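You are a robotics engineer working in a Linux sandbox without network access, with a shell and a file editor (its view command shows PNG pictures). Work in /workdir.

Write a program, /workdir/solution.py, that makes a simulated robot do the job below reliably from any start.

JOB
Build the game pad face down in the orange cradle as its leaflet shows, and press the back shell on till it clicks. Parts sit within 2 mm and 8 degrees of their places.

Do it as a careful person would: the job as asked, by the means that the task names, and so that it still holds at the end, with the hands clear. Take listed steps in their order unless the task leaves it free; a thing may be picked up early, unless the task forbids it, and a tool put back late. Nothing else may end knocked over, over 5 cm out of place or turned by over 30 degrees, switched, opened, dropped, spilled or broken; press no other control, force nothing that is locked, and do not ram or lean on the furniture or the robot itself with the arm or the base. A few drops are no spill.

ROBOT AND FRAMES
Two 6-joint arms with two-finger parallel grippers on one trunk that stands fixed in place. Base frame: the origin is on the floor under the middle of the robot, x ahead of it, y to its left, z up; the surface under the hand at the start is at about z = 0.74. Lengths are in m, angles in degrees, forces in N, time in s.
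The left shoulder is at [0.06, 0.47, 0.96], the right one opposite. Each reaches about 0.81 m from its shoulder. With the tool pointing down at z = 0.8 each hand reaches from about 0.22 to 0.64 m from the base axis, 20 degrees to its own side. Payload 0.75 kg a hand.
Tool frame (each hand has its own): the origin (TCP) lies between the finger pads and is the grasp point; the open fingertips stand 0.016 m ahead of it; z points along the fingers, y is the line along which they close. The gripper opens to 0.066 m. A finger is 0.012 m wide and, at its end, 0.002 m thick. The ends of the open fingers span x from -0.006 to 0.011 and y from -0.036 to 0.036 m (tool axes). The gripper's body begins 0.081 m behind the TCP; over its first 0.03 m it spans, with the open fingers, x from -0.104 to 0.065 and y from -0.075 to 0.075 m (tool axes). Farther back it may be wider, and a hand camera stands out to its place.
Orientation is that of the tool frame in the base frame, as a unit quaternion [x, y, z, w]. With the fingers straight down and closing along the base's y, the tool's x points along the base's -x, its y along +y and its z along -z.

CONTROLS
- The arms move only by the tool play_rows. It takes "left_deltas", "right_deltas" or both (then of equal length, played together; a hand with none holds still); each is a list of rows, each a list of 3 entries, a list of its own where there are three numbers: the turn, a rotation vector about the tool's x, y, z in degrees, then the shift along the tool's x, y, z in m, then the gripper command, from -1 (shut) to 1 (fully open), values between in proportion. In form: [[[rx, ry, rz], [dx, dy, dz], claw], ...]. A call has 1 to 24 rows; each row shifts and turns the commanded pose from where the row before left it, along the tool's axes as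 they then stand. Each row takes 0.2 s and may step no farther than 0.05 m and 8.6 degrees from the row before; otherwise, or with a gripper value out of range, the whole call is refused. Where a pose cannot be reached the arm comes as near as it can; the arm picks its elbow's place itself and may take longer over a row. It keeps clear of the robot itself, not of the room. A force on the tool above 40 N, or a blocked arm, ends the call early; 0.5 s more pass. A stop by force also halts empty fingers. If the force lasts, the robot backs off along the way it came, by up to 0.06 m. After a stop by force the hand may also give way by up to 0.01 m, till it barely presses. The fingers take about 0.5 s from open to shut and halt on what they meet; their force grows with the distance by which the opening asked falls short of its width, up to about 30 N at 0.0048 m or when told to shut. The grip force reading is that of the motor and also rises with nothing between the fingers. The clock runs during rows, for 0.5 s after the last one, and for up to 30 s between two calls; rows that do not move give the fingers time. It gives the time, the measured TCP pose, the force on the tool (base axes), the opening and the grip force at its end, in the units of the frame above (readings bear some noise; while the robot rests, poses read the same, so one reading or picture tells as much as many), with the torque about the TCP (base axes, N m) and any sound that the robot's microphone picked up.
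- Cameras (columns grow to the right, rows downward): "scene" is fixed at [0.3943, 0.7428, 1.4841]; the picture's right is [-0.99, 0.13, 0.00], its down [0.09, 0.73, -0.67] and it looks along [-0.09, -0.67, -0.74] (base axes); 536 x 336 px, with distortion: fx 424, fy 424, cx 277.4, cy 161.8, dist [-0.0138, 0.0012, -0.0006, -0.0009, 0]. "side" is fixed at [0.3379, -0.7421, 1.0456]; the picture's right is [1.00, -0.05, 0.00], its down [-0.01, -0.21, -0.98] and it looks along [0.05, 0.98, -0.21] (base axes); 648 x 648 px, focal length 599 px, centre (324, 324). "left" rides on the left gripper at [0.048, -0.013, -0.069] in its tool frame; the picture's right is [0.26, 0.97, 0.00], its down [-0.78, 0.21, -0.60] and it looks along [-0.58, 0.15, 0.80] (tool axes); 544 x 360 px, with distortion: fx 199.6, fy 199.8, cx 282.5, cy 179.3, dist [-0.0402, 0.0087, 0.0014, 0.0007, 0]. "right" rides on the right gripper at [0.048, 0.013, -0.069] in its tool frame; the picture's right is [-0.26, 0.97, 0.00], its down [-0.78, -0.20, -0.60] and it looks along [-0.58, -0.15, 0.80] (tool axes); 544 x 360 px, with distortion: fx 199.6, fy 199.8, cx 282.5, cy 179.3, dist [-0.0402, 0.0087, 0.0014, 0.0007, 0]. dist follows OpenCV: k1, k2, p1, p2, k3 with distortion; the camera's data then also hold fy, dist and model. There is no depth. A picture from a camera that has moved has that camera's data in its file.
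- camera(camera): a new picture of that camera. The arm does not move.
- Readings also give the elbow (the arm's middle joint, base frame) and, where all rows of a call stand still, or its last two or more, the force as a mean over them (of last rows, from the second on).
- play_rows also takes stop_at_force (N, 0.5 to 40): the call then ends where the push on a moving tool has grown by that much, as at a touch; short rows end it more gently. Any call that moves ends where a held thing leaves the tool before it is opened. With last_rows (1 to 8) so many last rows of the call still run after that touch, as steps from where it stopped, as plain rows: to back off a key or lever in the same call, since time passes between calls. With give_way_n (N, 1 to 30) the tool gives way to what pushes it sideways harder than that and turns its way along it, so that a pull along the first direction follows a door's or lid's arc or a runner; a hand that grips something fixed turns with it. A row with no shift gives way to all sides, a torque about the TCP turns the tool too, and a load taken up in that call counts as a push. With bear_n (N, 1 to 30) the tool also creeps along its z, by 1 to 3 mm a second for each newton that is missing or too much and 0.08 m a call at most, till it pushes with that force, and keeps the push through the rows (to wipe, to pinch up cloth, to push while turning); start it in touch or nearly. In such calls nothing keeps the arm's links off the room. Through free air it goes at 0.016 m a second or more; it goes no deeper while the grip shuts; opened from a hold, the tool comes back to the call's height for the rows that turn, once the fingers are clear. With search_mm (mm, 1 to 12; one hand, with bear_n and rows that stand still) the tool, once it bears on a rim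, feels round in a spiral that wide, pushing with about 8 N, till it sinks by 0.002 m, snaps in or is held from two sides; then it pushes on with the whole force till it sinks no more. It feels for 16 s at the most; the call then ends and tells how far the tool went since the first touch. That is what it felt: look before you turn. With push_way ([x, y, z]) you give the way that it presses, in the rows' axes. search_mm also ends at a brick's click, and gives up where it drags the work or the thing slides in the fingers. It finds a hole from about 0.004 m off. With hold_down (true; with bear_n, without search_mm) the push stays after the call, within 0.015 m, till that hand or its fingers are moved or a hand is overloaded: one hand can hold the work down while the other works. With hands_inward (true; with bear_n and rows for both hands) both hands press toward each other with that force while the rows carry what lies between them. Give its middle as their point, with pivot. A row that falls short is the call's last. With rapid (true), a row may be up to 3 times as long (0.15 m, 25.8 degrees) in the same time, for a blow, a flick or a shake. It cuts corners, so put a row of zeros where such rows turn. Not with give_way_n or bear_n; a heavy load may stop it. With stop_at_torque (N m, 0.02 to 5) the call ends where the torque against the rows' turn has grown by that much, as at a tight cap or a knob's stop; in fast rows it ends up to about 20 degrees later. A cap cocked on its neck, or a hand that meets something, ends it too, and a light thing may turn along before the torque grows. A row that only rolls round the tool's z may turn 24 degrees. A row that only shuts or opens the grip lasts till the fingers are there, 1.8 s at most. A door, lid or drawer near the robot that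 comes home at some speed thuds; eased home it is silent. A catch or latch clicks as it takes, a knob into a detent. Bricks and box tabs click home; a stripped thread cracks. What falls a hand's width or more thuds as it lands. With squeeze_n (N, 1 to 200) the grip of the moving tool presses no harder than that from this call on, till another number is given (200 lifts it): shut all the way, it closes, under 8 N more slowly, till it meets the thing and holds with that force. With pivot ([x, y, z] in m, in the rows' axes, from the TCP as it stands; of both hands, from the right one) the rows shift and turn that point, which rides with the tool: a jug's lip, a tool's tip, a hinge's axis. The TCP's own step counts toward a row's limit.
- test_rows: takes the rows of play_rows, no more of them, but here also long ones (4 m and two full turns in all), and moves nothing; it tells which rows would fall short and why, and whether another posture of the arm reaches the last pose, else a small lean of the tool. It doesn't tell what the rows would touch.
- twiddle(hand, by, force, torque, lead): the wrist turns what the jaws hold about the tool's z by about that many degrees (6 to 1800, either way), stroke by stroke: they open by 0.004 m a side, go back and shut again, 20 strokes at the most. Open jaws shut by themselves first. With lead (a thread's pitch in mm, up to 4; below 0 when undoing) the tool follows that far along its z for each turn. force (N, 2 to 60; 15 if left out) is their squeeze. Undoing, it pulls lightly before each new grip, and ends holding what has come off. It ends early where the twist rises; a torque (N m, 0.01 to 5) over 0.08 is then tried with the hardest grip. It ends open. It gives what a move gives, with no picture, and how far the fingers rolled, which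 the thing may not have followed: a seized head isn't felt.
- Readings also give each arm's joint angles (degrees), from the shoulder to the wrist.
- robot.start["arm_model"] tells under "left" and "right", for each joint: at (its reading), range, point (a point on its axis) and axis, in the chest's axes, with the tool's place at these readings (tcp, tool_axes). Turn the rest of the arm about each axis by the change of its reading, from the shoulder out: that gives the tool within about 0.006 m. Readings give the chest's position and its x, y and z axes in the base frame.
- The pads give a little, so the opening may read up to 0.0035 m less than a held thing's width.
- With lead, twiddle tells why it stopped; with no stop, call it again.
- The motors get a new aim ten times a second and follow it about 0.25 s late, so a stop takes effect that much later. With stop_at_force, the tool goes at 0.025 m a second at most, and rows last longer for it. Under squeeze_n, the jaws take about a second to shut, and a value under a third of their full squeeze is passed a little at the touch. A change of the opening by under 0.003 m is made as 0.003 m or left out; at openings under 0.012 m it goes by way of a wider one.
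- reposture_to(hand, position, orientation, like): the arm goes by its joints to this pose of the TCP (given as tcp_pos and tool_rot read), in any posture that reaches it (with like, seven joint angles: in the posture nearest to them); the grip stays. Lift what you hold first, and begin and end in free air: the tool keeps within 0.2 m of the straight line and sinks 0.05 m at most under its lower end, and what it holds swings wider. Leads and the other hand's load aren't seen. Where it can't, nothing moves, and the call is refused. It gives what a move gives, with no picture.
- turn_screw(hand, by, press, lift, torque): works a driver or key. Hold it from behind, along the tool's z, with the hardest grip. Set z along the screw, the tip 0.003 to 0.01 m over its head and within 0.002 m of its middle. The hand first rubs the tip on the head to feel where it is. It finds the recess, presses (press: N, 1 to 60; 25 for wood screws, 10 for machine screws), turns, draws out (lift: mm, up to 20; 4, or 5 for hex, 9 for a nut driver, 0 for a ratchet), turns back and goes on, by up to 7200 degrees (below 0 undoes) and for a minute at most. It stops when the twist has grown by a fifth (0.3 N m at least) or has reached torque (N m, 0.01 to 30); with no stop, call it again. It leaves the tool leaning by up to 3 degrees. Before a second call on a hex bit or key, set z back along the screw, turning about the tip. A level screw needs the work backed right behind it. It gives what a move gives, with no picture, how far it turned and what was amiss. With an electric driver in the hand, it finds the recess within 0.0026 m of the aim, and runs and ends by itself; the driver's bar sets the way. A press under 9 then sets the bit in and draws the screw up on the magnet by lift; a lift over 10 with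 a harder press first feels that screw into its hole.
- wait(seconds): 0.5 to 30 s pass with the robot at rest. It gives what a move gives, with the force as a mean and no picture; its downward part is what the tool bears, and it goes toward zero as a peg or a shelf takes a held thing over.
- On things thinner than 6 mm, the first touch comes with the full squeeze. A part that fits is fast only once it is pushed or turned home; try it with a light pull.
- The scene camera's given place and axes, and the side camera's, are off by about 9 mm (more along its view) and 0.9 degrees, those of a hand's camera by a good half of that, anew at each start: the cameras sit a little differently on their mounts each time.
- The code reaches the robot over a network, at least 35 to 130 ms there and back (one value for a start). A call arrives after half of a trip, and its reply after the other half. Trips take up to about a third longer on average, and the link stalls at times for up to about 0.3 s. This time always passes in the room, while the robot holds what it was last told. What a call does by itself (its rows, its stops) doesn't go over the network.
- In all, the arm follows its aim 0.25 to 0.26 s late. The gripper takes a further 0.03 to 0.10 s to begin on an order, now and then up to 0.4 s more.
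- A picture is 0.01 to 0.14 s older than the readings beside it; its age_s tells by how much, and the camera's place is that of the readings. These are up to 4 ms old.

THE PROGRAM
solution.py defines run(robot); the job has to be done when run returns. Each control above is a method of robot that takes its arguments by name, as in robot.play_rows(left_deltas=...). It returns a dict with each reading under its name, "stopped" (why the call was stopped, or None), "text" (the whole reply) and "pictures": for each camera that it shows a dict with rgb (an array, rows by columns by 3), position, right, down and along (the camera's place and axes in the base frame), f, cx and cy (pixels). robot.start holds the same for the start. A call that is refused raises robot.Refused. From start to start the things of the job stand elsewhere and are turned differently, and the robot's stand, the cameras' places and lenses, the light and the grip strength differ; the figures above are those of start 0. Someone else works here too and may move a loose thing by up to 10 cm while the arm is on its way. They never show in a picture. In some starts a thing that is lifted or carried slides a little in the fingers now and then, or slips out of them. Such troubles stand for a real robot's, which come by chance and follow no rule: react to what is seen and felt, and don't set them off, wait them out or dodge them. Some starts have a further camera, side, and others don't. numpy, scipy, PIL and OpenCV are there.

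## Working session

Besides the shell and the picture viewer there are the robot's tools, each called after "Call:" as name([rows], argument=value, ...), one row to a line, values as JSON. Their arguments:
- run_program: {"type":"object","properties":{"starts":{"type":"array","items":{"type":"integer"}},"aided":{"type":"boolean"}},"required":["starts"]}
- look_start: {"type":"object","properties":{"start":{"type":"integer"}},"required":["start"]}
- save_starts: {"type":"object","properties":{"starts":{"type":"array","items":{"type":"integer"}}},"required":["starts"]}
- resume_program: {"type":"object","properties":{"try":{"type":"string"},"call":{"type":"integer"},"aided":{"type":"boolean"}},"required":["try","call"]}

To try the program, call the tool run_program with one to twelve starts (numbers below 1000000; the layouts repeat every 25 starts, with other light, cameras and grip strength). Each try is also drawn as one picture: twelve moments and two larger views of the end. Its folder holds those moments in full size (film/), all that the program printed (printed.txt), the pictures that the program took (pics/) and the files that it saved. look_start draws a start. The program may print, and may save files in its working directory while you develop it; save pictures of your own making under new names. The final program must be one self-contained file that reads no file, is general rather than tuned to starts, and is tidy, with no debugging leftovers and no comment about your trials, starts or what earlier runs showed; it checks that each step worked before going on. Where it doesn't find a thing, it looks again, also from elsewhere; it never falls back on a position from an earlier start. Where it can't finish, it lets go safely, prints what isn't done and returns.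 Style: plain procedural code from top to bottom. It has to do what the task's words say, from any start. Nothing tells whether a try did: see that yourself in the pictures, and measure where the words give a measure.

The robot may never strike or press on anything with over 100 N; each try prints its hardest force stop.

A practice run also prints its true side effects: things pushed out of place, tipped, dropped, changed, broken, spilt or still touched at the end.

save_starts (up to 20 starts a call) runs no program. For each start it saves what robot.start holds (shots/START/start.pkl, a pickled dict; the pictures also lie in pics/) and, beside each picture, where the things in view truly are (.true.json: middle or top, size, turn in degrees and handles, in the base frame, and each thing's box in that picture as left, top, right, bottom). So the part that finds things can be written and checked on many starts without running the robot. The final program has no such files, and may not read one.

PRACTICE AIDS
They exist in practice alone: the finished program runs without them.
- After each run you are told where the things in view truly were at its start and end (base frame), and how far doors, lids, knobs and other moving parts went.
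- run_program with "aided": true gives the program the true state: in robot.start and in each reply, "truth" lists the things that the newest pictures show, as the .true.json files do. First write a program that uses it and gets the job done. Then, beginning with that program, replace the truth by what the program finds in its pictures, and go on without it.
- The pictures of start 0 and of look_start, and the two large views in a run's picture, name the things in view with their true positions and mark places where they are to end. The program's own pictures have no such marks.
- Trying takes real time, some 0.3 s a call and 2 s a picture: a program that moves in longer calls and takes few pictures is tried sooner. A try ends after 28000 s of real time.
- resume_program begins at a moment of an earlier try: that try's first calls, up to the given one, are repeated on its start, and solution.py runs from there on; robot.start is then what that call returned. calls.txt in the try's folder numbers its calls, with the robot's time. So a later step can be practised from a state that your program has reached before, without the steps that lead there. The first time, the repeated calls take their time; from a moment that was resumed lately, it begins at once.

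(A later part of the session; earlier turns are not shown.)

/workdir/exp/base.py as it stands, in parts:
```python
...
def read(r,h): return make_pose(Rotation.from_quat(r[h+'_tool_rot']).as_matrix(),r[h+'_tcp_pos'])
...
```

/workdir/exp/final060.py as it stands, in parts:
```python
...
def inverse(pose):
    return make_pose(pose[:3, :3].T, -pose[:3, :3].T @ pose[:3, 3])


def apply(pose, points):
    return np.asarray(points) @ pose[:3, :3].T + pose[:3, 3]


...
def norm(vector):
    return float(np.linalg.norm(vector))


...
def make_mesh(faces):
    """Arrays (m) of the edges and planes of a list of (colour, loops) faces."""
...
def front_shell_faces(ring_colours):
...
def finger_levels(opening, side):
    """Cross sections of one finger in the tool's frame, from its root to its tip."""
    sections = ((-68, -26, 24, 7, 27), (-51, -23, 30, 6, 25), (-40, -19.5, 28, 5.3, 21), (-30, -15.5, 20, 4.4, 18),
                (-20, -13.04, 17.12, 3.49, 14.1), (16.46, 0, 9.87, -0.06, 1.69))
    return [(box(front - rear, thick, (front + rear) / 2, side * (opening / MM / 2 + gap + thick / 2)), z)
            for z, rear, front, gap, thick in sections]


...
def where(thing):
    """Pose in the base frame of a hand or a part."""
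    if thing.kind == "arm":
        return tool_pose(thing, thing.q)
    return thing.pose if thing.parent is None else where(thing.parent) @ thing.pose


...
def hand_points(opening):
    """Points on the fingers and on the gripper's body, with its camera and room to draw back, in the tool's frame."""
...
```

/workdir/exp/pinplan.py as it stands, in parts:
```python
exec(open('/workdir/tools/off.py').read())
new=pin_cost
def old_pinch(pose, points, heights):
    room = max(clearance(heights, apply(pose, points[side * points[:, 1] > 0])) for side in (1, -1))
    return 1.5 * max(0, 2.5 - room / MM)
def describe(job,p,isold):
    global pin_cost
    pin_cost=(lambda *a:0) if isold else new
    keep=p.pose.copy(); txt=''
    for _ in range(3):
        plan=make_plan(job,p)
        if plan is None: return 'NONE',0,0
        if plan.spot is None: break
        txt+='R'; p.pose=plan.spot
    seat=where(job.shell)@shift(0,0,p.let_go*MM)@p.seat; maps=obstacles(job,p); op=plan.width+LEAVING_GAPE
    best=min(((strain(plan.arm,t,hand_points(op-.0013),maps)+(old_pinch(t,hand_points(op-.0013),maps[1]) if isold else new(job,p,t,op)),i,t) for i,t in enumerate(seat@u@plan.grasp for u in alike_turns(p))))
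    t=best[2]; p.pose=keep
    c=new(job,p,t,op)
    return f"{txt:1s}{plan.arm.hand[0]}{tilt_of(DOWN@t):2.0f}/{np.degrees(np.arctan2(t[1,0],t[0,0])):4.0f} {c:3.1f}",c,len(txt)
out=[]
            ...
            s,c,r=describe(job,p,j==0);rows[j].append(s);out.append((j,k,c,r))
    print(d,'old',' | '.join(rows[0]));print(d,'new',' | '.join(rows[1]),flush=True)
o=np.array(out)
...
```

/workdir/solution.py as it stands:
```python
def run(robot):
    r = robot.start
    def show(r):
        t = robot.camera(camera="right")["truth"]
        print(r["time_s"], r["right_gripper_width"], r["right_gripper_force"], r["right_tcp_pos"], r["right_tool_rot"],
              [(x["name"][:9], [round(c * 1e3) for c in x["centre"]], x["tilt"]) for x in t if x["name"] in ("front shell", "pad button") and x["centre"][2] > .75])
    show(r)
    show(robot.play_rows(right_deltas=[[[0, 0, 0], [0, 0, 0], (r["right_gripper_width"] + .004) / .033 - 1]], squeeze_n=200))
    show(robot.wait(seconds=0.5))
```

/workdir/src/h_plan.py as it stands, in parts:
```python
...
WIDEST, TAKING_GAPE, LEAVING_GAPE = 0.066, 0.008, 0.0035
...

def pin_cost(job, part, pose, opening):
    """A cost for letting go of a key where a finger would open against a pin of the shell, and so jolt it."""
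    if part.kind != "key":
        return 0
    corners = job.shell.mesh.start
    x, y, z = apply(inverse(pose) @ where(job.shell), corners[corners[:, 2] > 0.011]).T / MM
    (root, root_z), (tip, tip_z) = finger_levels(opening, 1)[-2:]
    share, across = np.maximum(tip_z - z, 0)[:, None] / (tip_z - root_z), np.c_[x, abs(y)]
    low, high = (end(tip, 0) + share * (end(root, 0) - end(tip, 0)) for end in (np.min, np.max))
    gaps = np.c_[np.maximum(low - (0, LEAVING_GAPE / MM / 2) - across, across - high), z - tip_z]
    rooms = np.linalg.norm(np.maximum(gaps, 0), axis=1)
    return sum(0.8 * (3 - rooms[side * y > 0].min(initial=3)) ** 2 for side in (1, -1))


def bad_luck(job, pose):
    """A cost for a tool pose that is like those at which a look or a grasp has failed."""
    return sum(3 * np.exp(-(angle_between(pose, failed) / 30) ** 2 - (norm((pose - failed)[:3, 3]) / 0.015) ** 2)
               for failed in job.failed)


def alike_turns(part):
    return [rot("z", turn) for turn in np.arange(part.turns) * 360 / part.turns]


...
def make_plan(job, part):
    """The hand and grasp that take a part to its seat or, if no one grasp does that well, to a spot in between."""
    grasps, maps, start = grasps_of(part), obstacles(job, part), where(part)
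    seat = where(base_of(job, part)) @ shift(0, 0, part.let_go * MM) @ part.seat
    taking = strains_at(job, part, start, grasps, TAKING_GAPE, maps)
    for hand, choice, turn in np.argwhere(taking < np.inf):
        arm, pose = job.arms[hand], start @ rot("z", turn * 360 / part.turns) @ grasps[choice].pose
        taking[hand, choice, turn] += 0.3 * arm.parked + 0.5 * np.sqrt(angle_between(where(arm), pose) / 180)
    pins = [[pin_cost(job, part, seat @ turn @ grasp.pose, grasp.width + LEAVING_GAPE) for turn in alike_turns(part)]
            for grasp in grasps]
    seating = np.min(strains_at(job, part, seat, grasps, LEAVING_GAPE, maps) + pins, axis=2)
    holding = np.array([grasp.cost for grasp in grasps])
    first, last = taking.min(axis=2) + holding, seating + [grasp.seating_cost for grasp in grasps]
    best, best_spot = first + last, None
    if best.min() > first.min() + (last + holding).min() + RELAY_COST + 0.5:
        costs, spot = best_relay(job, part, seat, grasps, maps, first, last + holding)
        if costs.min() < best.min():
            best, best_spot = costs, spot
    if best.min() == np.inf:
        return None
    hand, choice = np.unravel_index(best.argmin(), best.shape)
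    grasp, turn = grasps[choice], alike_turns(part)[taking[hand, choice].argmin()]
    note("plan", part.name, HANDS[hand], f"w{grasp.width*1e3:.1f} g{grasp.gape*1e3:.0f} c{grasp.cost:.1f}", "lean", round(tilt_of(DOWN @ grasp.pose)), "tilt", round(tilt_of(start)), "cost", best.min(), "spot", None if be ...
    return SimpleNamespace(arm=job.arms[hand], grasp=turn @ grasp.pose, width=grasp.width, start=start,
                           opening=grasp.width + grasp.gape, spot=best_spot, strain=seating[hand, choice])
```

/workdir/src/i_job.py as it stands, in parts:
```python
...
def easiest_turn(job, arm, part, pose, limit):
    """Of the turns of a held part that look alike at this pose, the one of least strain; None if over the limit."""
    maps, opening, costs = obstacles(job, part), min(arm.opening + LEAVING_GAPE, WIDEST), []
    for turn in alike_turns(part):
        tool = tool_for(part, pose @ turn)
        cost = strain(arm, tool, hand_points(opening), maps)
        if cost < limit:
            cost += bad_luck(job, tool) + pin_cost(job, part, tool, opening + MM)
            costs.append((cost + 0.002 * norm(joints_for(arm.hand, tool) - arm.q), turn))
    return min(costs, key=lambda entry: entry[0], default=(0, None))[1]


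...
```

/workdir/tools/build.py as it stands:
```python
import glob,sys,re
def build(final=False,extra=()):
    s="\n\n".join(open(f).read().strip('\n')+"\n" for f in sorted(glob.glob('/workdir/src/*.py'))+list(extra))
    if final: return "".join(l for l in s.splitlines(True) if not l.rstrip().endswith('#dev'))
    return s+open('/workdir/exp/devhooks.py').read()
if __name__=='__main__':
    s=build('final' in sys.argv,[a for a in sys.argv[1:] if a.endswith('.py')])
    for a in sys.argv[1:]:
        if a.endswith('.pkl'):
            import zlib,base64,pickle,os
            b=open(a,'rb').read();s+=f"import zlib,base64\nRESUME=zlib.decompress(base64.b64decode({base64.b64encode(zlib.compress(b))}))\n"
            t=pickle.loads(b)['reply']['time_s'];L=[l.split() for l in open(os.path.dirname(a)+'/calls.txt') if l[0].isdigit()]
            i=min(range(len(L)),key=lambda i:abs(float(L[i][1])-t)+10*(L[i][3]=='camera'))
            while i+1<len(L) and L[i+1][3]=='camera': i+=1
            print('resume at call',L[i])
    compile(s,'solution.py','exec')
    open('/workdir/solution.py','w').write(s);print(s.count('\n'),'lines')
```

View /workdir/v/m1006b.png

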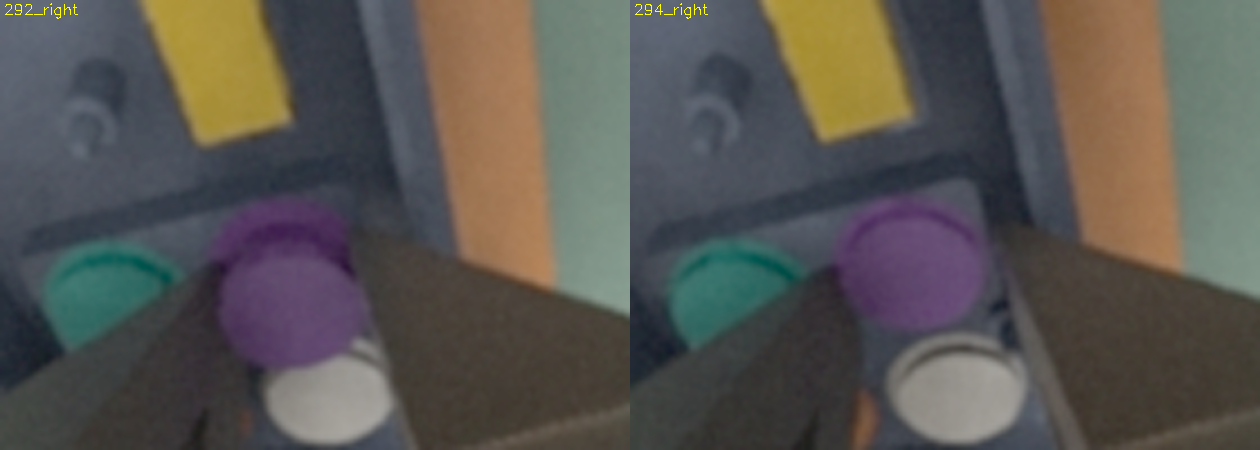

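```bash
cd /workdir && export OMP_NUM_THREADS=1 OPENBLAS_NUM_THREADS=1 && rm -rf exp/src060 && cp -r src exp/src060 && python - <<'EOF'
p='src/h_plan.py';s=open(p).read()
a=s.index('def pin_cost');b=s.index('def bad_luck')
s=s[:a]+'''@cache
def shell_crests():
    """Points along the upper edges of the front shell's wall and pins."""
    mesh = make_mesh(front_shell_faces([]))
    return np.vstack([np.linspace(start, end, int(norm(end - start) / MM) + 1)
                      for start, end in zip(mesh.start, mesh.end) if min(start[2], end[2]) > 0.011])


def jolt_cost(job, part, pose, opening):
    """A cost for letting go of a key where a finger may open against the shell and jolt the other keys out."""
    if part.kind != "key":
        return 0
    x, y, z = apply(inverse(pose) @ where(job.shell), shell_crests()).T / MM
    (root, root_z), (tip, tip_z) = finger_levels(opening, 1)[-2:]
    share, across = np.maximum(tip_z - z, 0)[:, None] / (tip_z - root_z), np.c_[x, abs(y)]
    low, high = (end(tip, 0) + share * (end(root, 0) - end(tip, 0)) for end in (np.min, np.max))
    gaps = np.c_[np.maximum(low - (0, LEAVING_GAPE / MM / 2) - across, across - high), z - tip_z]
    rooms = np.linalg.norm(np.maximum(gaps, 0), axis=1)
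    return sum(0.8 * (3.5 - rooms[side * y > 0].min(initial=3.5)) ** 2 for side in (1, -1))


'''+s[b:]
s=s.replace('''    pins = [[pin_cost(job, part, seat @ turn @ grasp.pose, grasp.width + LEAVING_GAPE) for turn in alike_turns(part)]
            for grasp in grasps]''','''    jolts = [[jolt_cost(job, part, seat @ turn @ grasp.pose, grasp.width + LEAVING_GAPE) for turn in alike_turns(part)]
             for grasp in grasps]''').replace("maps) + pins, axis=2)","maps) + jolts, axis=2)")
open(p,'w').write(s)
p='src/i_job.py';s=open(p).read().replace('pin_cost','jolt_cost');open(p,'w').write(s)
s=open('exp/pinplan.py').read()
old=open('exp/src060/h_plan.py').read(); old=old[old.index('def pin_cost'):old.index('def bad_luck')]
s=s.replace('new=pin_cost',old+'new=jolt_cost').replace('global pin_cost','global jolt_cost').replace('pin_cost=(lambda *a:0) if isold else new','jolt_cost=pin_cost if isold else new')
s=s.replace('(old_pinch(t,hand_points(op-.0013),maps[1]) if isold else new(job,p,t,op))','jolt_cost(job,p,t,op)')
s=s.replace("print(d,'old',' | '.join(rows[0]));print(d,'new',' | '.join(rows[1]),flush=True)","print(d,' | '.join(f'{k}:{a}=>{b}' for k,(a,b) in enumerate(zip(*rows)) if a!=b or float(b[-3:])>1),flush=True)")
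open('exp/pinplan.py','w').write(s)
EOF
python exp/pinplan.py 423 424 425 426 427 428 > /tmp/a.txt 2>&1 & python exp/pinplan.py 429 431 440 442 436 444 > /tmp/b.txt 2>&1; wait; cat /tmp/a.txt /tmp/b.txt; python - <<'EOF'
import glob,os
run='078_start1005'
pics=sorted((int(os.path.basename(f).split('_')[0]),f) for f in glob.glob(f'/workdir/runs/{run}/pics/*.png'))
pics=[p for p in pics if p[0]]
cams=[int(l.split()[0]) for l in open(f'/workdir/runs/{run}/calls.txt') if 'camera' in l]
m=dict(zip(cams,pics)); os.system(f'cd /workdir && python tools/mont.py v/m1005.png 2 1 gam=0.8 {m[322][1]} {m[328][1]}')
EOF
```

```text
423 0: r27/  90 0.3=> r27/-180 0.0 | 3:Rl19/ -60 1.3=>Rl19/ 135 0.3 | 5: r27/  30 4.2=> r34/-165 0.2 | 6: l27/ 150 1.7=> l27/ 165 0.0
424 3: r27/ -90 3.6=>Rl27/ -60 1.5 | 4: r19/-135 0.3=> r19/-150 0.0 | 6:Rr19/  90 2.6=>Rr19/ 180 1.0
425 3: l10/ -90 1.4=> l 0/ -90 0.6 | 4: l10/ -90 1.4=> l10/  15 0.0 | 5:Rl 0/ -90 0.6=>Rl 0/  15 0.0 | 6:Rl 0/ -75 2.8=>Rl 0/ -15 0.0
426 2:Rr10/-120 0.3=>Rr10/ 150 0.0 | 3: r19/  90 2.6=> l19/ 135 0.3 | 4: l27/  90 3.5=>Rr10/  15 0.0 | 5: r10/  75 4.8=> r19/  15 0.0 | 6: r10/  90 1.3=> r19/ -15 0.0
427 0: l27/ -90 0.3=>Rr10/  90 0.0 | 3: r19/  90 2.6=> r19/  90 2.6 | 4: r27/  90 4.3=> r27/  15 0.0 | 5: l19/ -90 2.6=> l19/-105 0.9 | 6: l19/ -30 1.7=> l27/ 165 0.0
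428 3: l10/ -75 1.6=> l10/ 135 0.7 | 4:Rl19/ -90 2.6=>Rl19/  15 0.0 | 5: l34/  30 7.9=> l34/-165 0.2
0 relays 16.0 cost>1 19 cost>2 12 cost>4 4 of 42
1 relays 19.0 cost>1 2 cost>2 1 cost>4 0 of 42
429 3:Rl27/ -60 1.5=>Rl27/ -60 1.5 | 4: r34/-105 0.5=> r34/-165 0.0 | 5: r19/  30 1.6=> r19/  15 0.0 | 6: l27/ -30 4.3=> l34/ 166 0.2
431 3: r19/  89 2.6=> r10/  89 1.3 | 4: r10/  74 1.6=> r10/  14 0.0 | 6: r10/ -91 1.3=> r10/ 164 0.0
440 2:Rr19/-120 0.7=>Rr27/-180 0.0 | 3:Rl19/ -75 0.9=>Rl19/ 135 0.3 | 5: r27/  30 4.2=>Rl19/  15 0.0 | 6:Rl19/ -30 1.7=>Rl19/ -15 0.0
442 2: r19/ -60 0.7=> r19/ 135 0.0 | 4: l34/  90 5.5=> r34/-165 0.0 | 5: r10/  76 4.8=> r19/  16 0.0 | 6: r27/ 106 0.8=> r27/ 166 0.0
436 3: r19/ -89 2.3=> r19/ -89 2.3 | 4: r10/  76 1.6=> r10/  16 0.0 | 6: r10/  91 1.3=> r19/ -14 0.0
444 3: r27/ -91 3.6=> r19/  89 2.6 | 6: r10/  90 1.3=> r10/ -15 0.0
0 relays 9.0 cost>1 15 cost>2 7 cost>4 4 of 42
1 relays 10.0 cost>1 4 cost>2 2 cost>4 0 of 42
```

View /workdir/v/m1005.png

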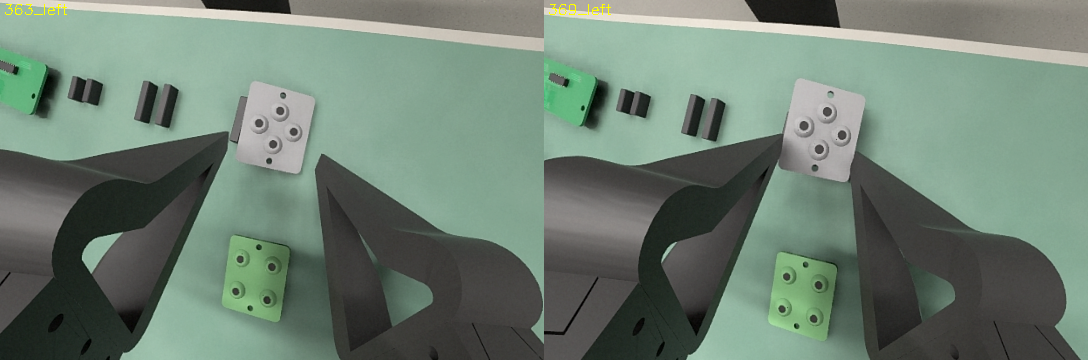

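```bash
cd /workdir && export OMP_NUM_THREADS=1 OPENBLAS_NUM_THREADS=1 && python tools/build.py final && cp solution.py exp/final061.py && awk 'length>120' solution.py | wc -l
```

```text
2151 lines
0
```

Call:
run_program(starts=[1012,1013,1014,1015,1016,1017,1018,1019,1020,1021,1022,1023])

```text
start 1012: the program ran to its end; ended at 710 s after 500 calls; force stops 0; side effects: none; picture: runs/080_start1012/film.png
truly, at the start (base frame, m): front shell middle [0.461, 0.302, 0.752], turned 92.0 degrees; direction key middle [0.541, -0.029, 0.747], turned -41.0 degrees; pad button middle [0.506, -0.112, 0.747], turned 167.0 degrees; pad button middle [0.354, 0.097, 0.747], turned 46.0 degrees; pad button middle [0.377, 0.048, 0.747], turned 2.0 degrees; pad button middle [0.274, -0.178, 0.747], turned 129.0 degrees; menu key middle [0.533, 0.126, 0.747], turned -149.0 degrees; menu key middle [0.441, -0.159, 0.747], turned -54.0 degrees; direction contact pad middle [0.383, 0.254, 0.742], turned -92.0 degrees; button contact pad middle [0.365, 0.176, 0.742], turned -54.0 degrees; menu contact pad middle [0.232, 0.035, 0.742], turned -91.0 degrees; pad circuit board middle [0.298, -0.056, 0.751], turned -92.0 degrees; back shell middle [0.37, -0.068, 0.748], turned -88.0 degrees; pink cloth middle [0.466, 0.483, 0.759], its own corners [[0.438, 0.444, 0.741], [0.393, 0.515, 0.76], [0.396, 0.457, 0.757], [0.597, 0.419, 0.757]], 23% lying open; clock oscillator middle [0.415, -0.275, 0.751], turned -90.0 degrees; program chip middle [0.47, -0.275, 0.749], turned -90.0 degrees
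truly, at the end (base frame, m): front shell middle [0.463, 0.035, 0.763], turned -90.0 degrees; direction key middle [0.463, -0.01, 0.755], turned -90.0 degrees; pad button middle [0.473, 0.09, 0.755], turned 58.0 degrees; pad button middle [0.473, 0.07, 0.755], turned 148.0 degrees; pad button middle [0.453, 0.09, 0.755], turned 13.0 degrees; pad button middle [0.453, 0.07, 0.755], turned 104.0 degrees; menu key middle [0.452, 0.026, 0.755], turned -90.0 degrees; menu key middle [0.452, 0.045, 0.755], turned -90.0 degrees; direction contact pad middle [0.463, -0.01, 0.765], turned 90.0 degrees; button contact pad middle [0.463, 0.08, 0.765], turned 90.0 degrees; menu contact pad middle [0.458, 0.035, 0.765], turned -90.0 degrees; pad circuit board middle [0.463, 0.035, 0.772], turned -90.0 degrees; back shell middle [0.463, 0.035, 0.774], turned -90.0 degrees; memory module middle [0.36, -0.435, 0.757], turned -90.0 degrees; memory module middle [0.415, -0.435, 0.757], turned -90.0 degrees; relay middle [0.415, -0.34, 0.758], turned -90.0 degrees
The first menu key is not seen lying in its seat.
The game pad is built and its back shell has clicked home.

start 1013: the program ran to its end; ended at 589 s after 430 calls; force stops 0; side effects: none; picture: runs/080_start1013/film.png
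truly, at the start (base frame, m): front shell middle [0.355, 0.13, 0.752], turned -79.0 degrees; direction key middle [0.358, 0.373, 0.747], turned -156.0 degrees; pad button middle [0.551, -0.133, 0.747], turned 45.0 degrees; pad button middle [0.54, 0.06, 0.747], turned -138.0 degrees; pad button middle [0.485, 0.223, 0.747], turned -123.0 degrees; pad button middle [0.483, -0.112, 0.747], turned 178.0 degrees; menu key middle [0.426, 0.156, 0.747], turned 35.0 degrees; menu key middle [0.48, 0.278, 0.747], turned 13.0 degrees; direction contact pad middle [0.358, 0.314, 0.742], turned -87.0 degrees; button contact pad middle [0.249, 0.161, 0.742], turned -90.0 degrees; menu contact pad middle [0.272, 0.038, 0.748], turned -80.0 degrees; pad circuit board middle [0.268, -0.093, 0.753], turned -85.0 degrees; back shell middle [0.374, -0.083, 0.748], turned -85.0 degrees; clock oscillator middle [0.415, -0.275, 0.751], turned -90.0 degrees; pink cloth middle [0.466, 0.483, 0.759], its own corners [[0.438, 0.445, 0.741], [0.393, 0.515, 0.76], [0.396, 0.458, 0.757], [0.597, 0.42, 0.757]], 23% lying open; program chip middle [0.47, -0.275, 0.749], turned -90.0 degrees
truly, at the end (base frame, m): front shell middle [0.463, 0.035, 0.763], turned -90.0 degrees; direction key middle [0.463, -0.01, 0.755], turned 90.0 degrees; pad button middle [0.473, 0.09, 0.755], turned 168.0 degrees; pad button middle [0.473, 0.07, 0.755], turned -47.0 degrees; pad button middle [0.453, 0.09, 0.755], turned -129.0 degrees; pad button middle [0.453, 0.07, 0.755], turned -177.0 degrees; menu key middle [0.452, 0.044, 0.755], turned 91.0 degrees; menu key middle [0.452, 0.025, 0.755], turned 90.0 degrees; direction contact pad middle [0.463, -0.01, 0.765], turned 90.0 degrees; button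 contact pad middle [0.463, 0.08, 0.765], turned -90.0 degrees; menu contact pad middle [0.458, 0.035, 0.765], turned -90.0 degrees; pad circuit board middle [0.463, 0.035, 0.772], turned -90.0 degrees; back shell middle [0.463, 0.035, 0.774], turned -90.0 degrees; memory module middle [0.36, -0.435, 0.757], turned -90.0 degrees; memory module middle [0.415, -0.435, 0.757], turned -90.0 degrees; relay middle [0.415, -0.34, 0.758], turned -90.0 degrees
The game pad is built and its back shell has clicked home.

start 1014: the program ran to its end; ended at 649 s after 449 calls; force stops 0; side effects: none; picture: runs/080_start1014/film.png
truly, at the start (base frame, m): front shell middle [0.353, 0.037, 0.752], turned -94.0 degrees; direction key middle [0.367, 0.205, 0.747], turned -52.0 degrees; pad button middle [0.465, -0.236, 0.747], turned -170.0 degrees; pad button middle [0.551, 0.041, 0.747], turned 2.0 degrees; pad button middle [0.531, -0.226, 0.747], turned 50.0 degrees; pad button middle [0.515, -0.266, 0.747], turned -106.0 degrees; menu key middle [0.54, 0.243, 0.747], turned -14.0 degrees; menu key middle [0.223, -0.057, 0.747], turned -116.0 degrees; direction contact pad middle [0.26, 0.121, 0.748], turned -90.0 degrees; button contact pad middle [0.272, 0.045, 0.748], turned -87.0 degrees; menu contact pad middle [0.254, -0.011, 0.742], turned -88.0 degrees; pad circuit board middle [0.273, -0.18, 0.753], turned -90.0 degrees; back shell middle [0.352, -0.189, 0.748], turned -96.0 degrees; pink cloth middle [0.466, 0.383, 0.759], its own corners [[0.438, 0.344, 0.741], [0.393, 0.415, 0.76], [0.396, 0.357, 0.757], [0.597, 0.319, 0.757]], 23% lying open; clock oscillator middle [0.415, -0.375, 0.751], turned -90.0 degrees; program chip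 middle [0.47, -0.375, 0.749], turned -90.0 degrees
truly, at the end (base frame, m): front shell middle [0.463, -0.065, 0.763], turned -90.0 degrees; direction key middle [0.462, -0.11, 0.755], turned -90.0 degrees; pad button middle [0.473, -0.01, 0.755], turned -36.0 degrees; pad button middle [0.473, -0.03, 0.755], turned 122.0 degrees; pad button middle [0.453, -0.01, 0.755], turned 76.0 degrees; pad button middle [0.453, -0.03, 0.755], turned -123.0 degrees; menu key middle [0.452, -0.075, 0.755], turned -90.0 degrees; menu key middle [0.452, -0.056, 0.755], turned 90.0 degrees; direction contact pad middle [0.463, -0.11, 0.765], turned -90.0 degrees; button contact pad middle [0.463, -0.02, 0.765], turned 90.0 degrees; menu contact pad middle [0.458, -0.065, 0.765], turned -90.0 degrees; pad circuit board middle [0.463, -0.065, 0.772], turned -90.0 degrees; back shell middle [0.463, -0.065, 0.774], turned 90.0 degrees; relay middle [0.415, -0.44, 0.758], turned -90.0 degrees; memory module middle [0.36, -0.535, 0.757], turned -90.0 degrees; clock oscillator middle [0.415, -0.375, 0.751], turned -90.0 degrees
The game pad is built and its back shell has clicked home.

start 1015: the program ran to its end; ended at 768 s after 512 calls; force stops 0; side effects: none; picture: runs/080_start1015/film.png
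truly, at the start (base frame, m): front shell middle [0.391, 0.276, 0.752], turned 160.0 degrees; direction key middle [0.638, 0.055, 0.747], turned 26.0 degrees; pad button middle [0.662, -0.095, 0.747], turned -105.0 degrees; pad button middle [0.625, -0.123, 0.747], turned -149.0 degrees; pad button middle [0.657, -0.18, 0.747], turned 29.0 degrees; pad button middle [0.436, -0.212, 0.747], turned -136.0 degrees; menu key middle [0.491, 0.149, 0.747], turned -105.0 degrees; menu key middle [0.468, 0.187, 0.747], turned -153.0 degrees; direction contact pad middle [0.425, 0.133, 0.742], turned -67.0 degrees; button contact pad middle [0.411, 0.059, 0.742], turned -69.0 degrees; menu contact pad middle [0.321, 0.01, 0.75], turned -126.0 degrees; pad circuit board middle [0.313, -0.117, 0.753], turned -86.0 degrees; back shell middle [0.405, -0.069, 0.748], turned -94.0 degrees; clock oscillator middle [0.465, -0.325, 0.751], turned -90.0 degrees; program chip middle [0.52, -0.325, 0.749], turned -90.0 degrees; relay middle [0.465, -0.39, 0.758], turned -90.0 degrees
truly, at the end (base frame, m): front shell middle [0.513, -0.015, 0.763], turned -90.0 degrees; direction key middle [0.513, -0.06, 0.755], turned 180.0 degrees; pad button middle [0.523, 0.04, 0.755], turned 66.0 degrees; pad button middle [0.523, 0.02, 0.755], turned -165.0 degrees; pad button middle [0.503, 0.04, 0.755], turned 5.0 degrees; pad button middle [0.503, 0.02, 0.755], turned 60.0 degrees; menu key middle [0.502, -0.006, 0.755], turned -90.0 degrees; menu key middle [0.502, -0.025, 0.755], turned 90.0 degrees; direction contact pad middle [0.512, -0.06, 0.765], turned 90.0 degrees; button contact pad middle [0.513, 0.03, 0.765], turned -90.0 degrees; menu contact pad middle [0.508, -0.015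, 0.765], turned -90.0 degrees; pad circuit board middle [0.512, -0.015, 0.772], turned -90.0 degrees; back shell middle [0.513, -0.015, 0.774], turned -90.0 degrees; memory module middle [0.41, -0.485, 0.757], turned -90.0 degrees; relay middle [0.465, -0.39, 0.758], turned -90.0 degrees; memory module middle [0.465, -0.485, 0.757], turned -90.0 degrees
The game pad is built and its back shell has clicked home.

start 1016: the program ran to its end; ended at 597 s after 437 calls; force stops 0; side effects: none; picture: runs/080_start1016/film.png
truly, at the start (base frame, m): front shell middle [0.417, 0.173, 0.752], turned 143.0 degrees; direction key middle [0.617, -0.079, 0.747], turned -121.0 degrees; pad button middle [0.592, -0.246, 0.747], turned 166.0 degrees; pad button middle [0.619, -0.162, 0.747], turned -44.0 degrees; pad button middle [0.284, -0.094, 0.747], turned -12.0 degrees; pad button middle [0.446, -0.299, 0.747], turned -87.0 degrees; menu key middle [0.427, -0.075, 0.747], turned -25.0 degrees; menu key middle [0.515, -0.243, 0.747], turned 105.0 degrees; direction contact pad middle [0.411, 0.026, 0.742], turned -101.0 degrees; button contact pad middle [0.331, -0.026, 0.75], turned -95.0 degrees; menu contact pad middle [0.323, -0.095, 0.75], turned -90.0 degrees; pad circuit board middle [0.317, -0.265, 0.753], turned -88.0 degrees; back shell middle [0.393, -0.209, 0.748], turned -90.0 degrees; clock oscillator middle [0.465, -0.425, 0.751], turned -90.0 degrees; program chip middle [0.52, -0.425, 0.749], turned -90.0 degrees; relay middle [0.465, -0.49, 0.758], turned -90.0 degrees
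truly, at the end (base frame, m): front shell middle [0.513, -0.115, 0.763], turned -90.0 degrees; direction key middle [0.513, -0.16, 0.755], turned 180.0 degrees; pad button middle [0.523, -0.06, 0.755], turned -65.0 degrees; pad button middle [0.522, -0.08, 0.755], turned -13.0 degrees; pad button middle [0.503, -0.06, 0.755], turned -138.0 degrees; pad button middle [0.503, -0.08, 0.755], turned -41.0 degrees; menu key middle [0.502, -0.125, 0.755], turned 90.0 degrees; menu key middle [0.502, -0.106, 0.755], turned 90.0 degrees; direction contact pad middle [0.513, -0.16, 0.765], turned -90.0 degrees; button contact pad middle [0.513, -0.07, 0.765], turned 90.0 degrees; menu contact pad middle [0.508, -0.116, 0.765], turned -89.0 degrees; pad circuit board middle [0.512, -0.115, 0.772], turned -90.0 degrees; back shell middle [0.513, -0.115, 0.774], turned 90.0 degrees; contact cleaner can middle [0.333, 0.565, 0.792], turned -90.0 degrees; clock oscillator middle [0.465, -0.425, 0.751], turned -90.0 degrees; relay middle [0.465, -0.49, 0.758], turned -90.0 degrees
The circuit board has slipped out of the fingers.
The game pad is built and its back shell has clicked home.

start 1017: the program ran to its end; ended at 570 s after 423 calls; force stops 0; side effects: none; picture: runs/080_start1017/film.png
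truly, at the start (base frame, m): front shell middle [0.345, 0.008, 0.752], turned 88.0 degrees; direction key middle [0.415, 0.051, 0.747], turned -64.0 degrees; pad button middle [0.554, 0.041, 0.747], turned 30.0 degrees; pad button middle [0.555, 0.004, 0.747], turned 176.0 degrees; pad button middle [0.261, -0.288, 0.747], turned 32.0 degrees; pad button middle [0.57, -0.041, 0.747], turned -125.0 degrees; menu key middle [0.47, 0.153, 0.747], turned 139.0 degrees; menu key middle [0.414, -0.083, 0.747], turned -144.0 degrees; direction contact pad middle [0.363, 0.147, 0.742], turned -88.0 degrees; button contact pad middle [0.271, 0.01, 0.749], turned -90.0 degrees; menu contact pad middle [0.35, -0.128, 0.742], turned -106.0 degrees; pad circuit board middle [0.26, -0.181, 0.753], turned -89.0 degrees; back shell middle [0.406, -0.232, 0.748], turned -150.0 degrees; clock oscillator middle [0.415, -0.375, 0.751], turned -90.0 degrees; program chip middle [0.47, -0.375, 0.749], turned -90.0 degrees; relay middle [0.415, -0.44, 0.758], turned -90.0 degrees
truly, at the end (base frame, m): front shell middle [0.463, -0.065, 0.763], turned -90.0 degrees; direction key middle [0.463, -0.11, 0.755], turned 0.0 degrees; pad button middle [0.473, -0.01, 0.755], turned -8.0 degrees; pad button middle [0.473, -0.03, 0.755], turned 142.0 degrees; pad button middle [0.453, -0.01, 0.755], turned 170.0 degrees; pad button middle [0.453, -0.03, 0.755], turned 173.0 degrees; menu key middle [0.452, -0.074, 0.755], turned 90.0 degrees; menu key middle [0.452, -0.055, 0.755], turned -90.0 degrees; direction contact pad middle [0.463, -0.11, 0.765], turned -90.0 degrees; button contact pad middle [0.463, -0.02, 0.765], turned 90.0 degrees; menu contact pad middle [0.458, -0.065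, 0.765], turned -91.0 degrees; pad circuit board middle [0.463, -0.065, 0.772], turned -90.0 degrees; back shell middle [0.463, -0.065, 0.774], turned 90.0 degrees; relay middle [0.415, -0.44, 0.758], turned -90.0 degrees; memory module middle [0.36, -0.535, 0.757], turned -90.0 degrees; clock oscillator middle [0.415, -0.375, 0.751], turned -90.0 degrees
The game pad is built and its back shell has clicked home.

start 1018: the program ran to its end; ended at 619 s after 439 calls; force stops 0; side effects: none; picture: runs/080_start1018/film.png
truly, at the start (base frame, m): front shell middle [0.46, 0.216, 0.752], turned -118.0 degrees; direction key middle [0.583, 0.049, 0.747], turned -19.0 degrees; pad button middle [0.292, 0.0, 0.747], turned -74.0 degrees; pad button middle [0.609, -0.053, 0.747], turned 175.0 degrees; pad button middle [0.463, -0.205, 0.747], turned 166.0 degrees; pad button middle [0.497, -0.177, 0.747], turned 17.0 degrees; menu key middle [0.577, 0.161, 0.747], turned 21.0 degrees; menu key middle [0.52, -0.138, 0.747], turned -74.0 degrees; direction contact pad middle [0.321, 0.145, 0.742], turned -115.0 degrees; button contact pad middle [0.339, 0.061, 0.742], turned -74.0 degrees; menu contact pad middle [0.25, 0.087, 0.747], turned -110.0 degrees; pad circuit board middle [0.279, -0.114, 0.753], turned -101.0 degrees; back shell middle [0.375, -0.11, 0.748], turned -81.0 degrees; pink cloth middle [0.466, 0.433, 0.759], its own corners [[0.438, 0.394, 0.741], [0.393, 0.465, 0.76], [0.396, 0.407, 0.757], [0.597, 0.369, 0.757]], 23% lying open; clock oscillator middle [0.415, -0.325, 0.751], turned -90.0 degrees; program chip middle [0.47, -0.325, 0.749], turned -90.0 degrees
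truly, at the end (base frame, m): front shell middle [0.463, -0.015, 0.763], turned -90.0 degrees; direction key middle [0.463, -0.061, 0.755], turned 0.0 degrees; pad button middle [0.473, 0.04, 0.755], turned -103.0 degrees; pad button middle [0.473, 0.02, 0.755], turned 165.0 degrees; pad button middle [0.453, 0.04, 0.755], turned -148.0 degrees; pad button middle [0.453, 0.019, 0.755], turned -175.0 degrees; menu key middle [0.452, -0.025, 0.755], turned -90.0 degrees; menu key middle [0.452, -0.006, 0.755], turned -90.0 degrees; direction contact pad middle [0.463, -0.06, 0.765], turned -90.0 degrees; button contact pad middle [0.463, 0.03, 0.765], turned 90.0 degrees; menu contact pad middle [0.458, -0.015, 0.765], turned -90.0 degrees; pad circuit board middle [0.463, -0.015, 0.772], turned -90.0 degrees; back shell middle [0.463, -0.015, 0.774], turned -90.0 degrees; memory module middle [0.36, -0.485, 0.757], turned -90.0 degrees; relay middle [0.415, -0.39, 0.758], turned -90.0 degrees; memory module middle [0.415, -0.485, 0.757], turned -90.0 degrees
The game pad is built and its back shell has clicked home.

start 1019: the program ran to its end; ended at 567 s after 410 calls; force stops 0; side effects: none; picture: runs/080_start1019/film.png
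truly, at the start (base frame, m): front shell middle [0.444, 0.005, 0.752], turned 45.0 degrees; direction key middle [0.54, 0.189, 0.747], turned -56.0 degrees; pad button middle [0.613, -0.128, 0.747], turned 52.0 degrees; pad button middle [0.53, -0.306, 0.747], turned 89.0 degrees; pad button middle [0.416, -0.142, 0.747], turned 2.0 degrees; pad button middle [0.487, -0.268, 0.747], turned -3.0 degrees; menu key middle [0.297, -0.008, 0.747], turned -2.0 degrees; menu key middle [0.582, -0.212, 0.747], turned 69.0 degrees; direction contact pad middle [0.375, 0.141, 0.742], turned -78.0 degrees; button contact pad middle [0.305, 0.034, 0.749], turned -94.0 degrees; menu contact pad middle [0.366, -0.111, 0.742], turned -96.0 degrees; pad circuit board middle [0.302, -0.21, 0.752], turned -94.0 degrees; back shell middle [0.406, -0.253, 0.748], turned -95.0 degrees; clock oscillator middle [0.465, -0.425, 0.751], turned -90.0 degrees; program chip middle [0.52, -0.425, 0.749], turned -90.0 degrees; relay middle [0.465, -0.49, 0.758], turned -90.0 degrees
truly, at the end (base frame, m): front shell middle [0.513, -0.115, 0.763], turned -90.0 degrees; direction key middle [0.513, -0.16, 0.755], turned -90.0 degrees; pad button middle [0.523, -0.06, 0.755], turned 104.0 degrees; pad button middle [0.523, -0.081, 0.755], turned -63.0 degrees; pad button middle [0.503, -0.06, 0.755], turned 23.0 degrees; pad button middle [0.502, -0.08, 0.755], turned 23.0 degrees; menu key middle [0.502, -0.125, 0.755], turned -90.0 degrees; menu key middle [0.502, -0.106, 0.755], turned 90.0 degrees; direction contact pad middle [0.512, -0.16, 0.765], turned -90.0 degrees; button contact pad middle [0.513, -0.071, 0.765], turned 90.0 degrees; menu contact pad middle [0.508, -0.115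, 0.765], turned -90.0 degrees; pad circuit board middle [0.513, -0.115, 0.772], turned -90.0 degrees; back shell middle [0.513, -0.115, 0.774], turned 90.0 degrees; contact cleaner can middle [0.333, 0.565, 0.792], turned -90.0 degrees; clock oscillator middle [0.465, -0.425, 0.751], turned -90.0 degrees; relay middle [0.465, -0.49, 0.758], turned -90.0 degrees
The game pad is built and its back shell has clicked home.

start 1020: the program ran to its end; ended at 733 s after 506 calls; force stops 0; side effects: none; picture: runs/080_start1020/film.png
truly, at the start (base frame, m): front shell middle [0.405, 0.075, 0.752], turned -82.0 degrees; direction key middle [0.609, -0.013, 0.747], turned 116.0 degrees; pad button middle [0.36, -0.17, 0.747], turned 151.0 degrees; pad button middle [0.588, -0.166, 0.747], turned -76.0 degrees; pad button middle [0.59, 0.146, 0.747], turned 145.0 degrees; pad button middle [0.561, -0.215, 0.747], turned -72.0 degrees; menu key middle [0.61, 0.186, 0.747], turned -107.0 degrees; menu key middle [0.427, 0.274, 0.747], turned -78.0 degrees; direction contact pad middle [0.401, 0.22, 0.742], turned -65.0 degrees; button contact pad middle [0.299, 0.077, 0.748], turned -93.0 degrees; menu contact pad middle [0.33, 0.019, 0.749], turned -99.0 degrees; pad circuit board middle [0.298, -0.14, 0.751], turned -98.0 degrees; back shell middle [0.413, -0.12, 0.748], turned -90.0 degrees; clock oscillator middle [0.465, -0.325, 0.751], turned -90.0 degrees; program chip middle [0.52, -0.325, 0.749], turned -90.0 degrees; relay middle [0.465, -0.39, 0.758], turned -90.0 degrees
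truly, at the end (base frame, m): front shell middle [0.513, -0.015, 0.763], turned -90.0 degrees; direction key middle [0.512, -0.06, 0.755], turned 90.0 degrees; pad button middle [0.522, 0.04, 0.755], turned -120.0 degrees; pad button middle [0.523, 0.02, 0.755], turned -31.0 degrees; pad button middle [0.503, 0.04, 0.755], turned -180.0 degrees; pad button middle [0.503, 0.02, 0.755], turned 124.0 degrees; menu key middle [0.501, -0.006, 0.755], turned -90.0 degrees; menu key middle [0.501, -0.025, 0.755], turned -90.0 degrees; direction contact pad middle [0.513, -0.06, 0.765], turned -90.0 degrees; button contact pad middle [0.513, 0.03, 0.765], turned 90.0 degrees; menu contact pad middle [0.508, -0.015, 0.765], turned -89.0 degrees; pad circuit board middle [0.512, -0.015, 0.772], turned -90.0 degrees; back shell middle [0.513, -0.015, 0.774], turned -90.0 degrees; memory module middle [0.41, -0.485, 0.757], turned -90.0 degrees; relay middle [0.465, -0.39, 0.758], turned -90.0 degrees; clock oscillator middle [0.465, -0.325, 0.751], turned -90.0 degrees
The direction key has slipped out of the fingers.
The game pad is built and its back shell has clicked home.

start 1021: the program ran to its end; ended at 631 s after 451 calls; force stops 0; side effects: none; picture: runs/080_start1021/film.png
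truly, at the start (base frame, m): front shell middle [0.486, 0.17, 0.752], turned -78.0 degrees; direction key middle [0.428, 0.013, 0.747], turned -172.0 degrees; pad button middle [0.602, -0.042, 0.747], turned -136.0 degrees; pad button middle [0.277, -0.065, 0.747], turned 64.0 degrees; pad button middle [0.633, -0.091, 0.747], turned 153.0 degrees; pad button middle [0.277, -0.147, 0.747], turned -44.0 degrees; menu key middle [0.407, -0.047, 0.747], turned -76.0 degrees; menu key middle [0.622, -0.128, 0.747], turned -49.0 degrees; direction contact pad middle [0.36, 0.152, 0.742], turned -68.0 degrees; button contact pad middle [0.33, 0.034, 0.75], turned -127.0 degrees; menu contact pad middle [0.332, -0.044, 0.75], turned -106.0 degrees; pad circuit board middle [0.323, -0.18, 0.753], turned -90.0 degrees; back shell middle [0.423, -0.174, 0.748], turned -68.0 degrees; pink cloth middle [0.516, 0.383, 0.759], its own corners [[0.488, 0.345, 0.741], [0.443, 0.415, 0.76], [0.446, 0.358, 0.757], [0.647, 0.32, 0.757]], 23% lying open
truly, at the end (base frame, m): front shell middle [0.513, -0.065, 0.763], turned -90.0 degrees; direction key middle [0.512, -0.11, 0.755], turned -180.0 degrees; pad button middle [0.523, -0.01, 0.755], turned 24.0 degrees; pad button middle [0.522, -0.031, 0.755], turned -99.0 degrees; pad button middle [0.502, -0.01, 0.755], turned 125.0 degrees; pad button middle [0.503, -0.03, 0.755], turned 113.0 degrees; menu key middle [0.501, -0.056, 0.755], turned -90.0 degrees; menu key middle [0.501, -0.075, 0.755], turned -90.0 degrees; direction contact pad middle [0.513, -0.11, 0.765], turned 90.0 degrees; button contact pad middle [0.512, -0.02, 0.765], turned 90.0 degrees; menu contact pad middle [0.507, -0.065, 0.765], turned -90.0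 degrees; pad circuit board middle [0.512, -0.065, 0.772], turned -90.0 degrees; back shell middle [0.513, -0.065, 0.774], turned -90.0 degrees; memory module middle [0.41, -0.535, 0.757], turned -90.0 degrees; relay middle [0.465, -0.44, 0.758], turned -90.0 degrees; contact cleaner can middle [0.333, 0.615, 0.792], turned -90.0 degrees
The game pad is built and its back shell has clicked home.

start 1022: the program ran to its end; ended at 619 s after 477 calls; force stops 0; side effects: none; picture: runs/080_start1022/film.png
truly, at the start (base frame, m): front shell middle [0.371, -0.034, 0.752], turned -98.0 degrees; direction key middle [0.464, 0.058, 0.747], turned -103.0 degrees; pad button middle [0.468, -0.273, 0.747], turned -151.0 degrees; pad button middle [0.228, -0.323, 0.747], turned -176.0 degrees; pad button middle [0.535, -0.094, 0.747], turned 85.0 degrees; pad button middle [0.532, -0.322, 0.747], turned -76.0 degrees; menu key middle [0.418, 0.137, 0.747], turned -118.0 degrees; menu key middle [0.461, 0.176, 0.747], turned -10.0 degrees; direction contact pad middle [0.326, 0.108, 0.742], turned -61.0 degrees; button contact pad middle [0.287, -0.002, 0.748], turned -81.0 degrees; menu contact pad middle [0.25, -0.092, 0.746], turned -100.0 degrees; pad circuit board middle [0.248, -0.216, 0.751], turned -85.0 degrees; back shell middle [0.346, -0.247, 0.748], turned -87.0 degrees; clock oscillator middle [0.415, -0.425, 0.751], turned -90.0 degrees; program chip middle [0.47, -0.425, 0.749], turned -90.0 degrees; relay middle [0.415, -0.49, 0.758], turned -90.0 degrees
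truly, at the end (base frame, m): front shell middle [0.463, -0.115, 0.763], turned -90.0 degrees; direction key middle [0.463, -0.16, 0.755], turned 180.0 degrees; pad button middle [0.472, -0.06, 0.755], turned 148.0 degrees; pad button middle [0.472, -0.08, 0.755], turned -5.0 degrees; pad button middle [0.453, -0.061, 0.755], turned 85.0 degrees; pad button middle [0.452, -0.08, 0.755], turned -82.0 degrees; menu key middle [0.452, -0.125, 0.755], turned -90.0 degrees; menu key middle [0.452, -0.106, 0.755], turned -90.0 degrees; direction contact pad middle [0.463, -0.16, 0.765], turned -90.0 degrees; button contact pad middle [0.463, -0.071, 0.765], turned -90.0 degrees; menu contact pad middle [0.457, -0.115, 0.765], turned -90.0 degrees; pad circuit board middle [0.462, -0.116, 0.772], turned -90.0 degrees; back shell middle [0.463, -0.115, 0.774], turned -90.0 degrees; contact cleaner can middle [0.283, 0.565, 0.792], turned -90.0 degrees; clock oscillator middle [0.415, -0.425, 0.751], turned -90.0 degrees; relay middle [0.415, -0.49, 0.758], turned -90.0 degrees
The game pad is built and its back shell has clicked home.

start 1023: the program ran to its end; ended at 709 s after 488 calls; force stops 0; side effects: none; picture: runs/080_start1023/film.png
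truly, at the start (base frame, m): front shell middle [0.464, 0.294, 0.752], turned -13.0 degrees; direction key middle [0.302, 0.226, 0.747], turned 103.0 degrees; pad button middle [0.49, -0.217, 0.747], turned -141.0 degrees; pad button middle [0.577, -0.032, 0.747], turned 84.0 degrees; pad button middle [0.516, -0.122, 0.747], turned -94.0 degrees; pad button middle [0.587, 0.107, 0.747], turned 174.0 degrees; menu key middle [0.548, 0.11, 0.747], turned -7.0 degrees; menu key middle [0.348, 0.041, 0.747], turned -114.0 degrees; direction contact pad middle [0.366, 0.201, 0.742], turned -110.0 degrees; button contact pad middle [0.349, 0.093, 0.747], turned -89.0 degrees; menu contact pad middle [0.311, -0.011, 0.748], turned -104.0 degrees; pad circuit board middle [0.314, -0.155, 0.753], turned -93.0 degrees; back shell middle [0.41, -0.045, 0.748], turned -90.0 degrees; pink cloth middle [0.516, 0.433, 0.759], its own corners [[0.488, 0.394, 0.741], [0.443, 0.465, 0.76], [0.446, 0.407, 0.757], [0.647, 0.369, 0.757]], 23% lying open; clock oscillator middle [0.465, -0.325, 0.751], turned -90.0 degrees
truly, at the end (base frame, m): front shell middle [0.513, -0.015, 0.763], turned -90.0 degrees; direction key middle [0.512, -0.06, 0.755], turned 90.0 degrees; pad button middle [0.523, 0.04, 0.755], turned 0.0 degrees; pad button middle [0.523, 0.02, 0.755], turned 55.0 degrees; pad button middle [0.503, 0.04, 0.755], turned -177.0 degrees; pad button middle [0.503, 0.02, 0.755], turned 12.0 degrees; menu key middle [0.501, -0.025, 0.755], turned 90.0 degrees; menu key middle [0.501, -0.006, 0.755], turned -90.0 degrees; direction contact pad middle [0.513, -0.061, 0.765], turned 90.0 degrees; button contact pad middle [0.513, 0.029, 0.765], turned -90.0 degrees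; menu contact pad middle [0.508, -0.016, 0.765], turned -89.0 degrees; pad circuit board middle [0.513, -0.015, 0.772], turned -90.0 degrees; back shell middle [0.513, -0.015, 0.774], turned -90.0 degrees; memory module middle [0.41, -0.485, 0.757], turned -90.0 degrees; relay middle [0.465, -0.39, 0.758], turned -90.0 degrees; memory module middle [0.465, -0.485, 0.757], turned -90.0 degrees
The game pad is built and its back shell has clicked home.
```

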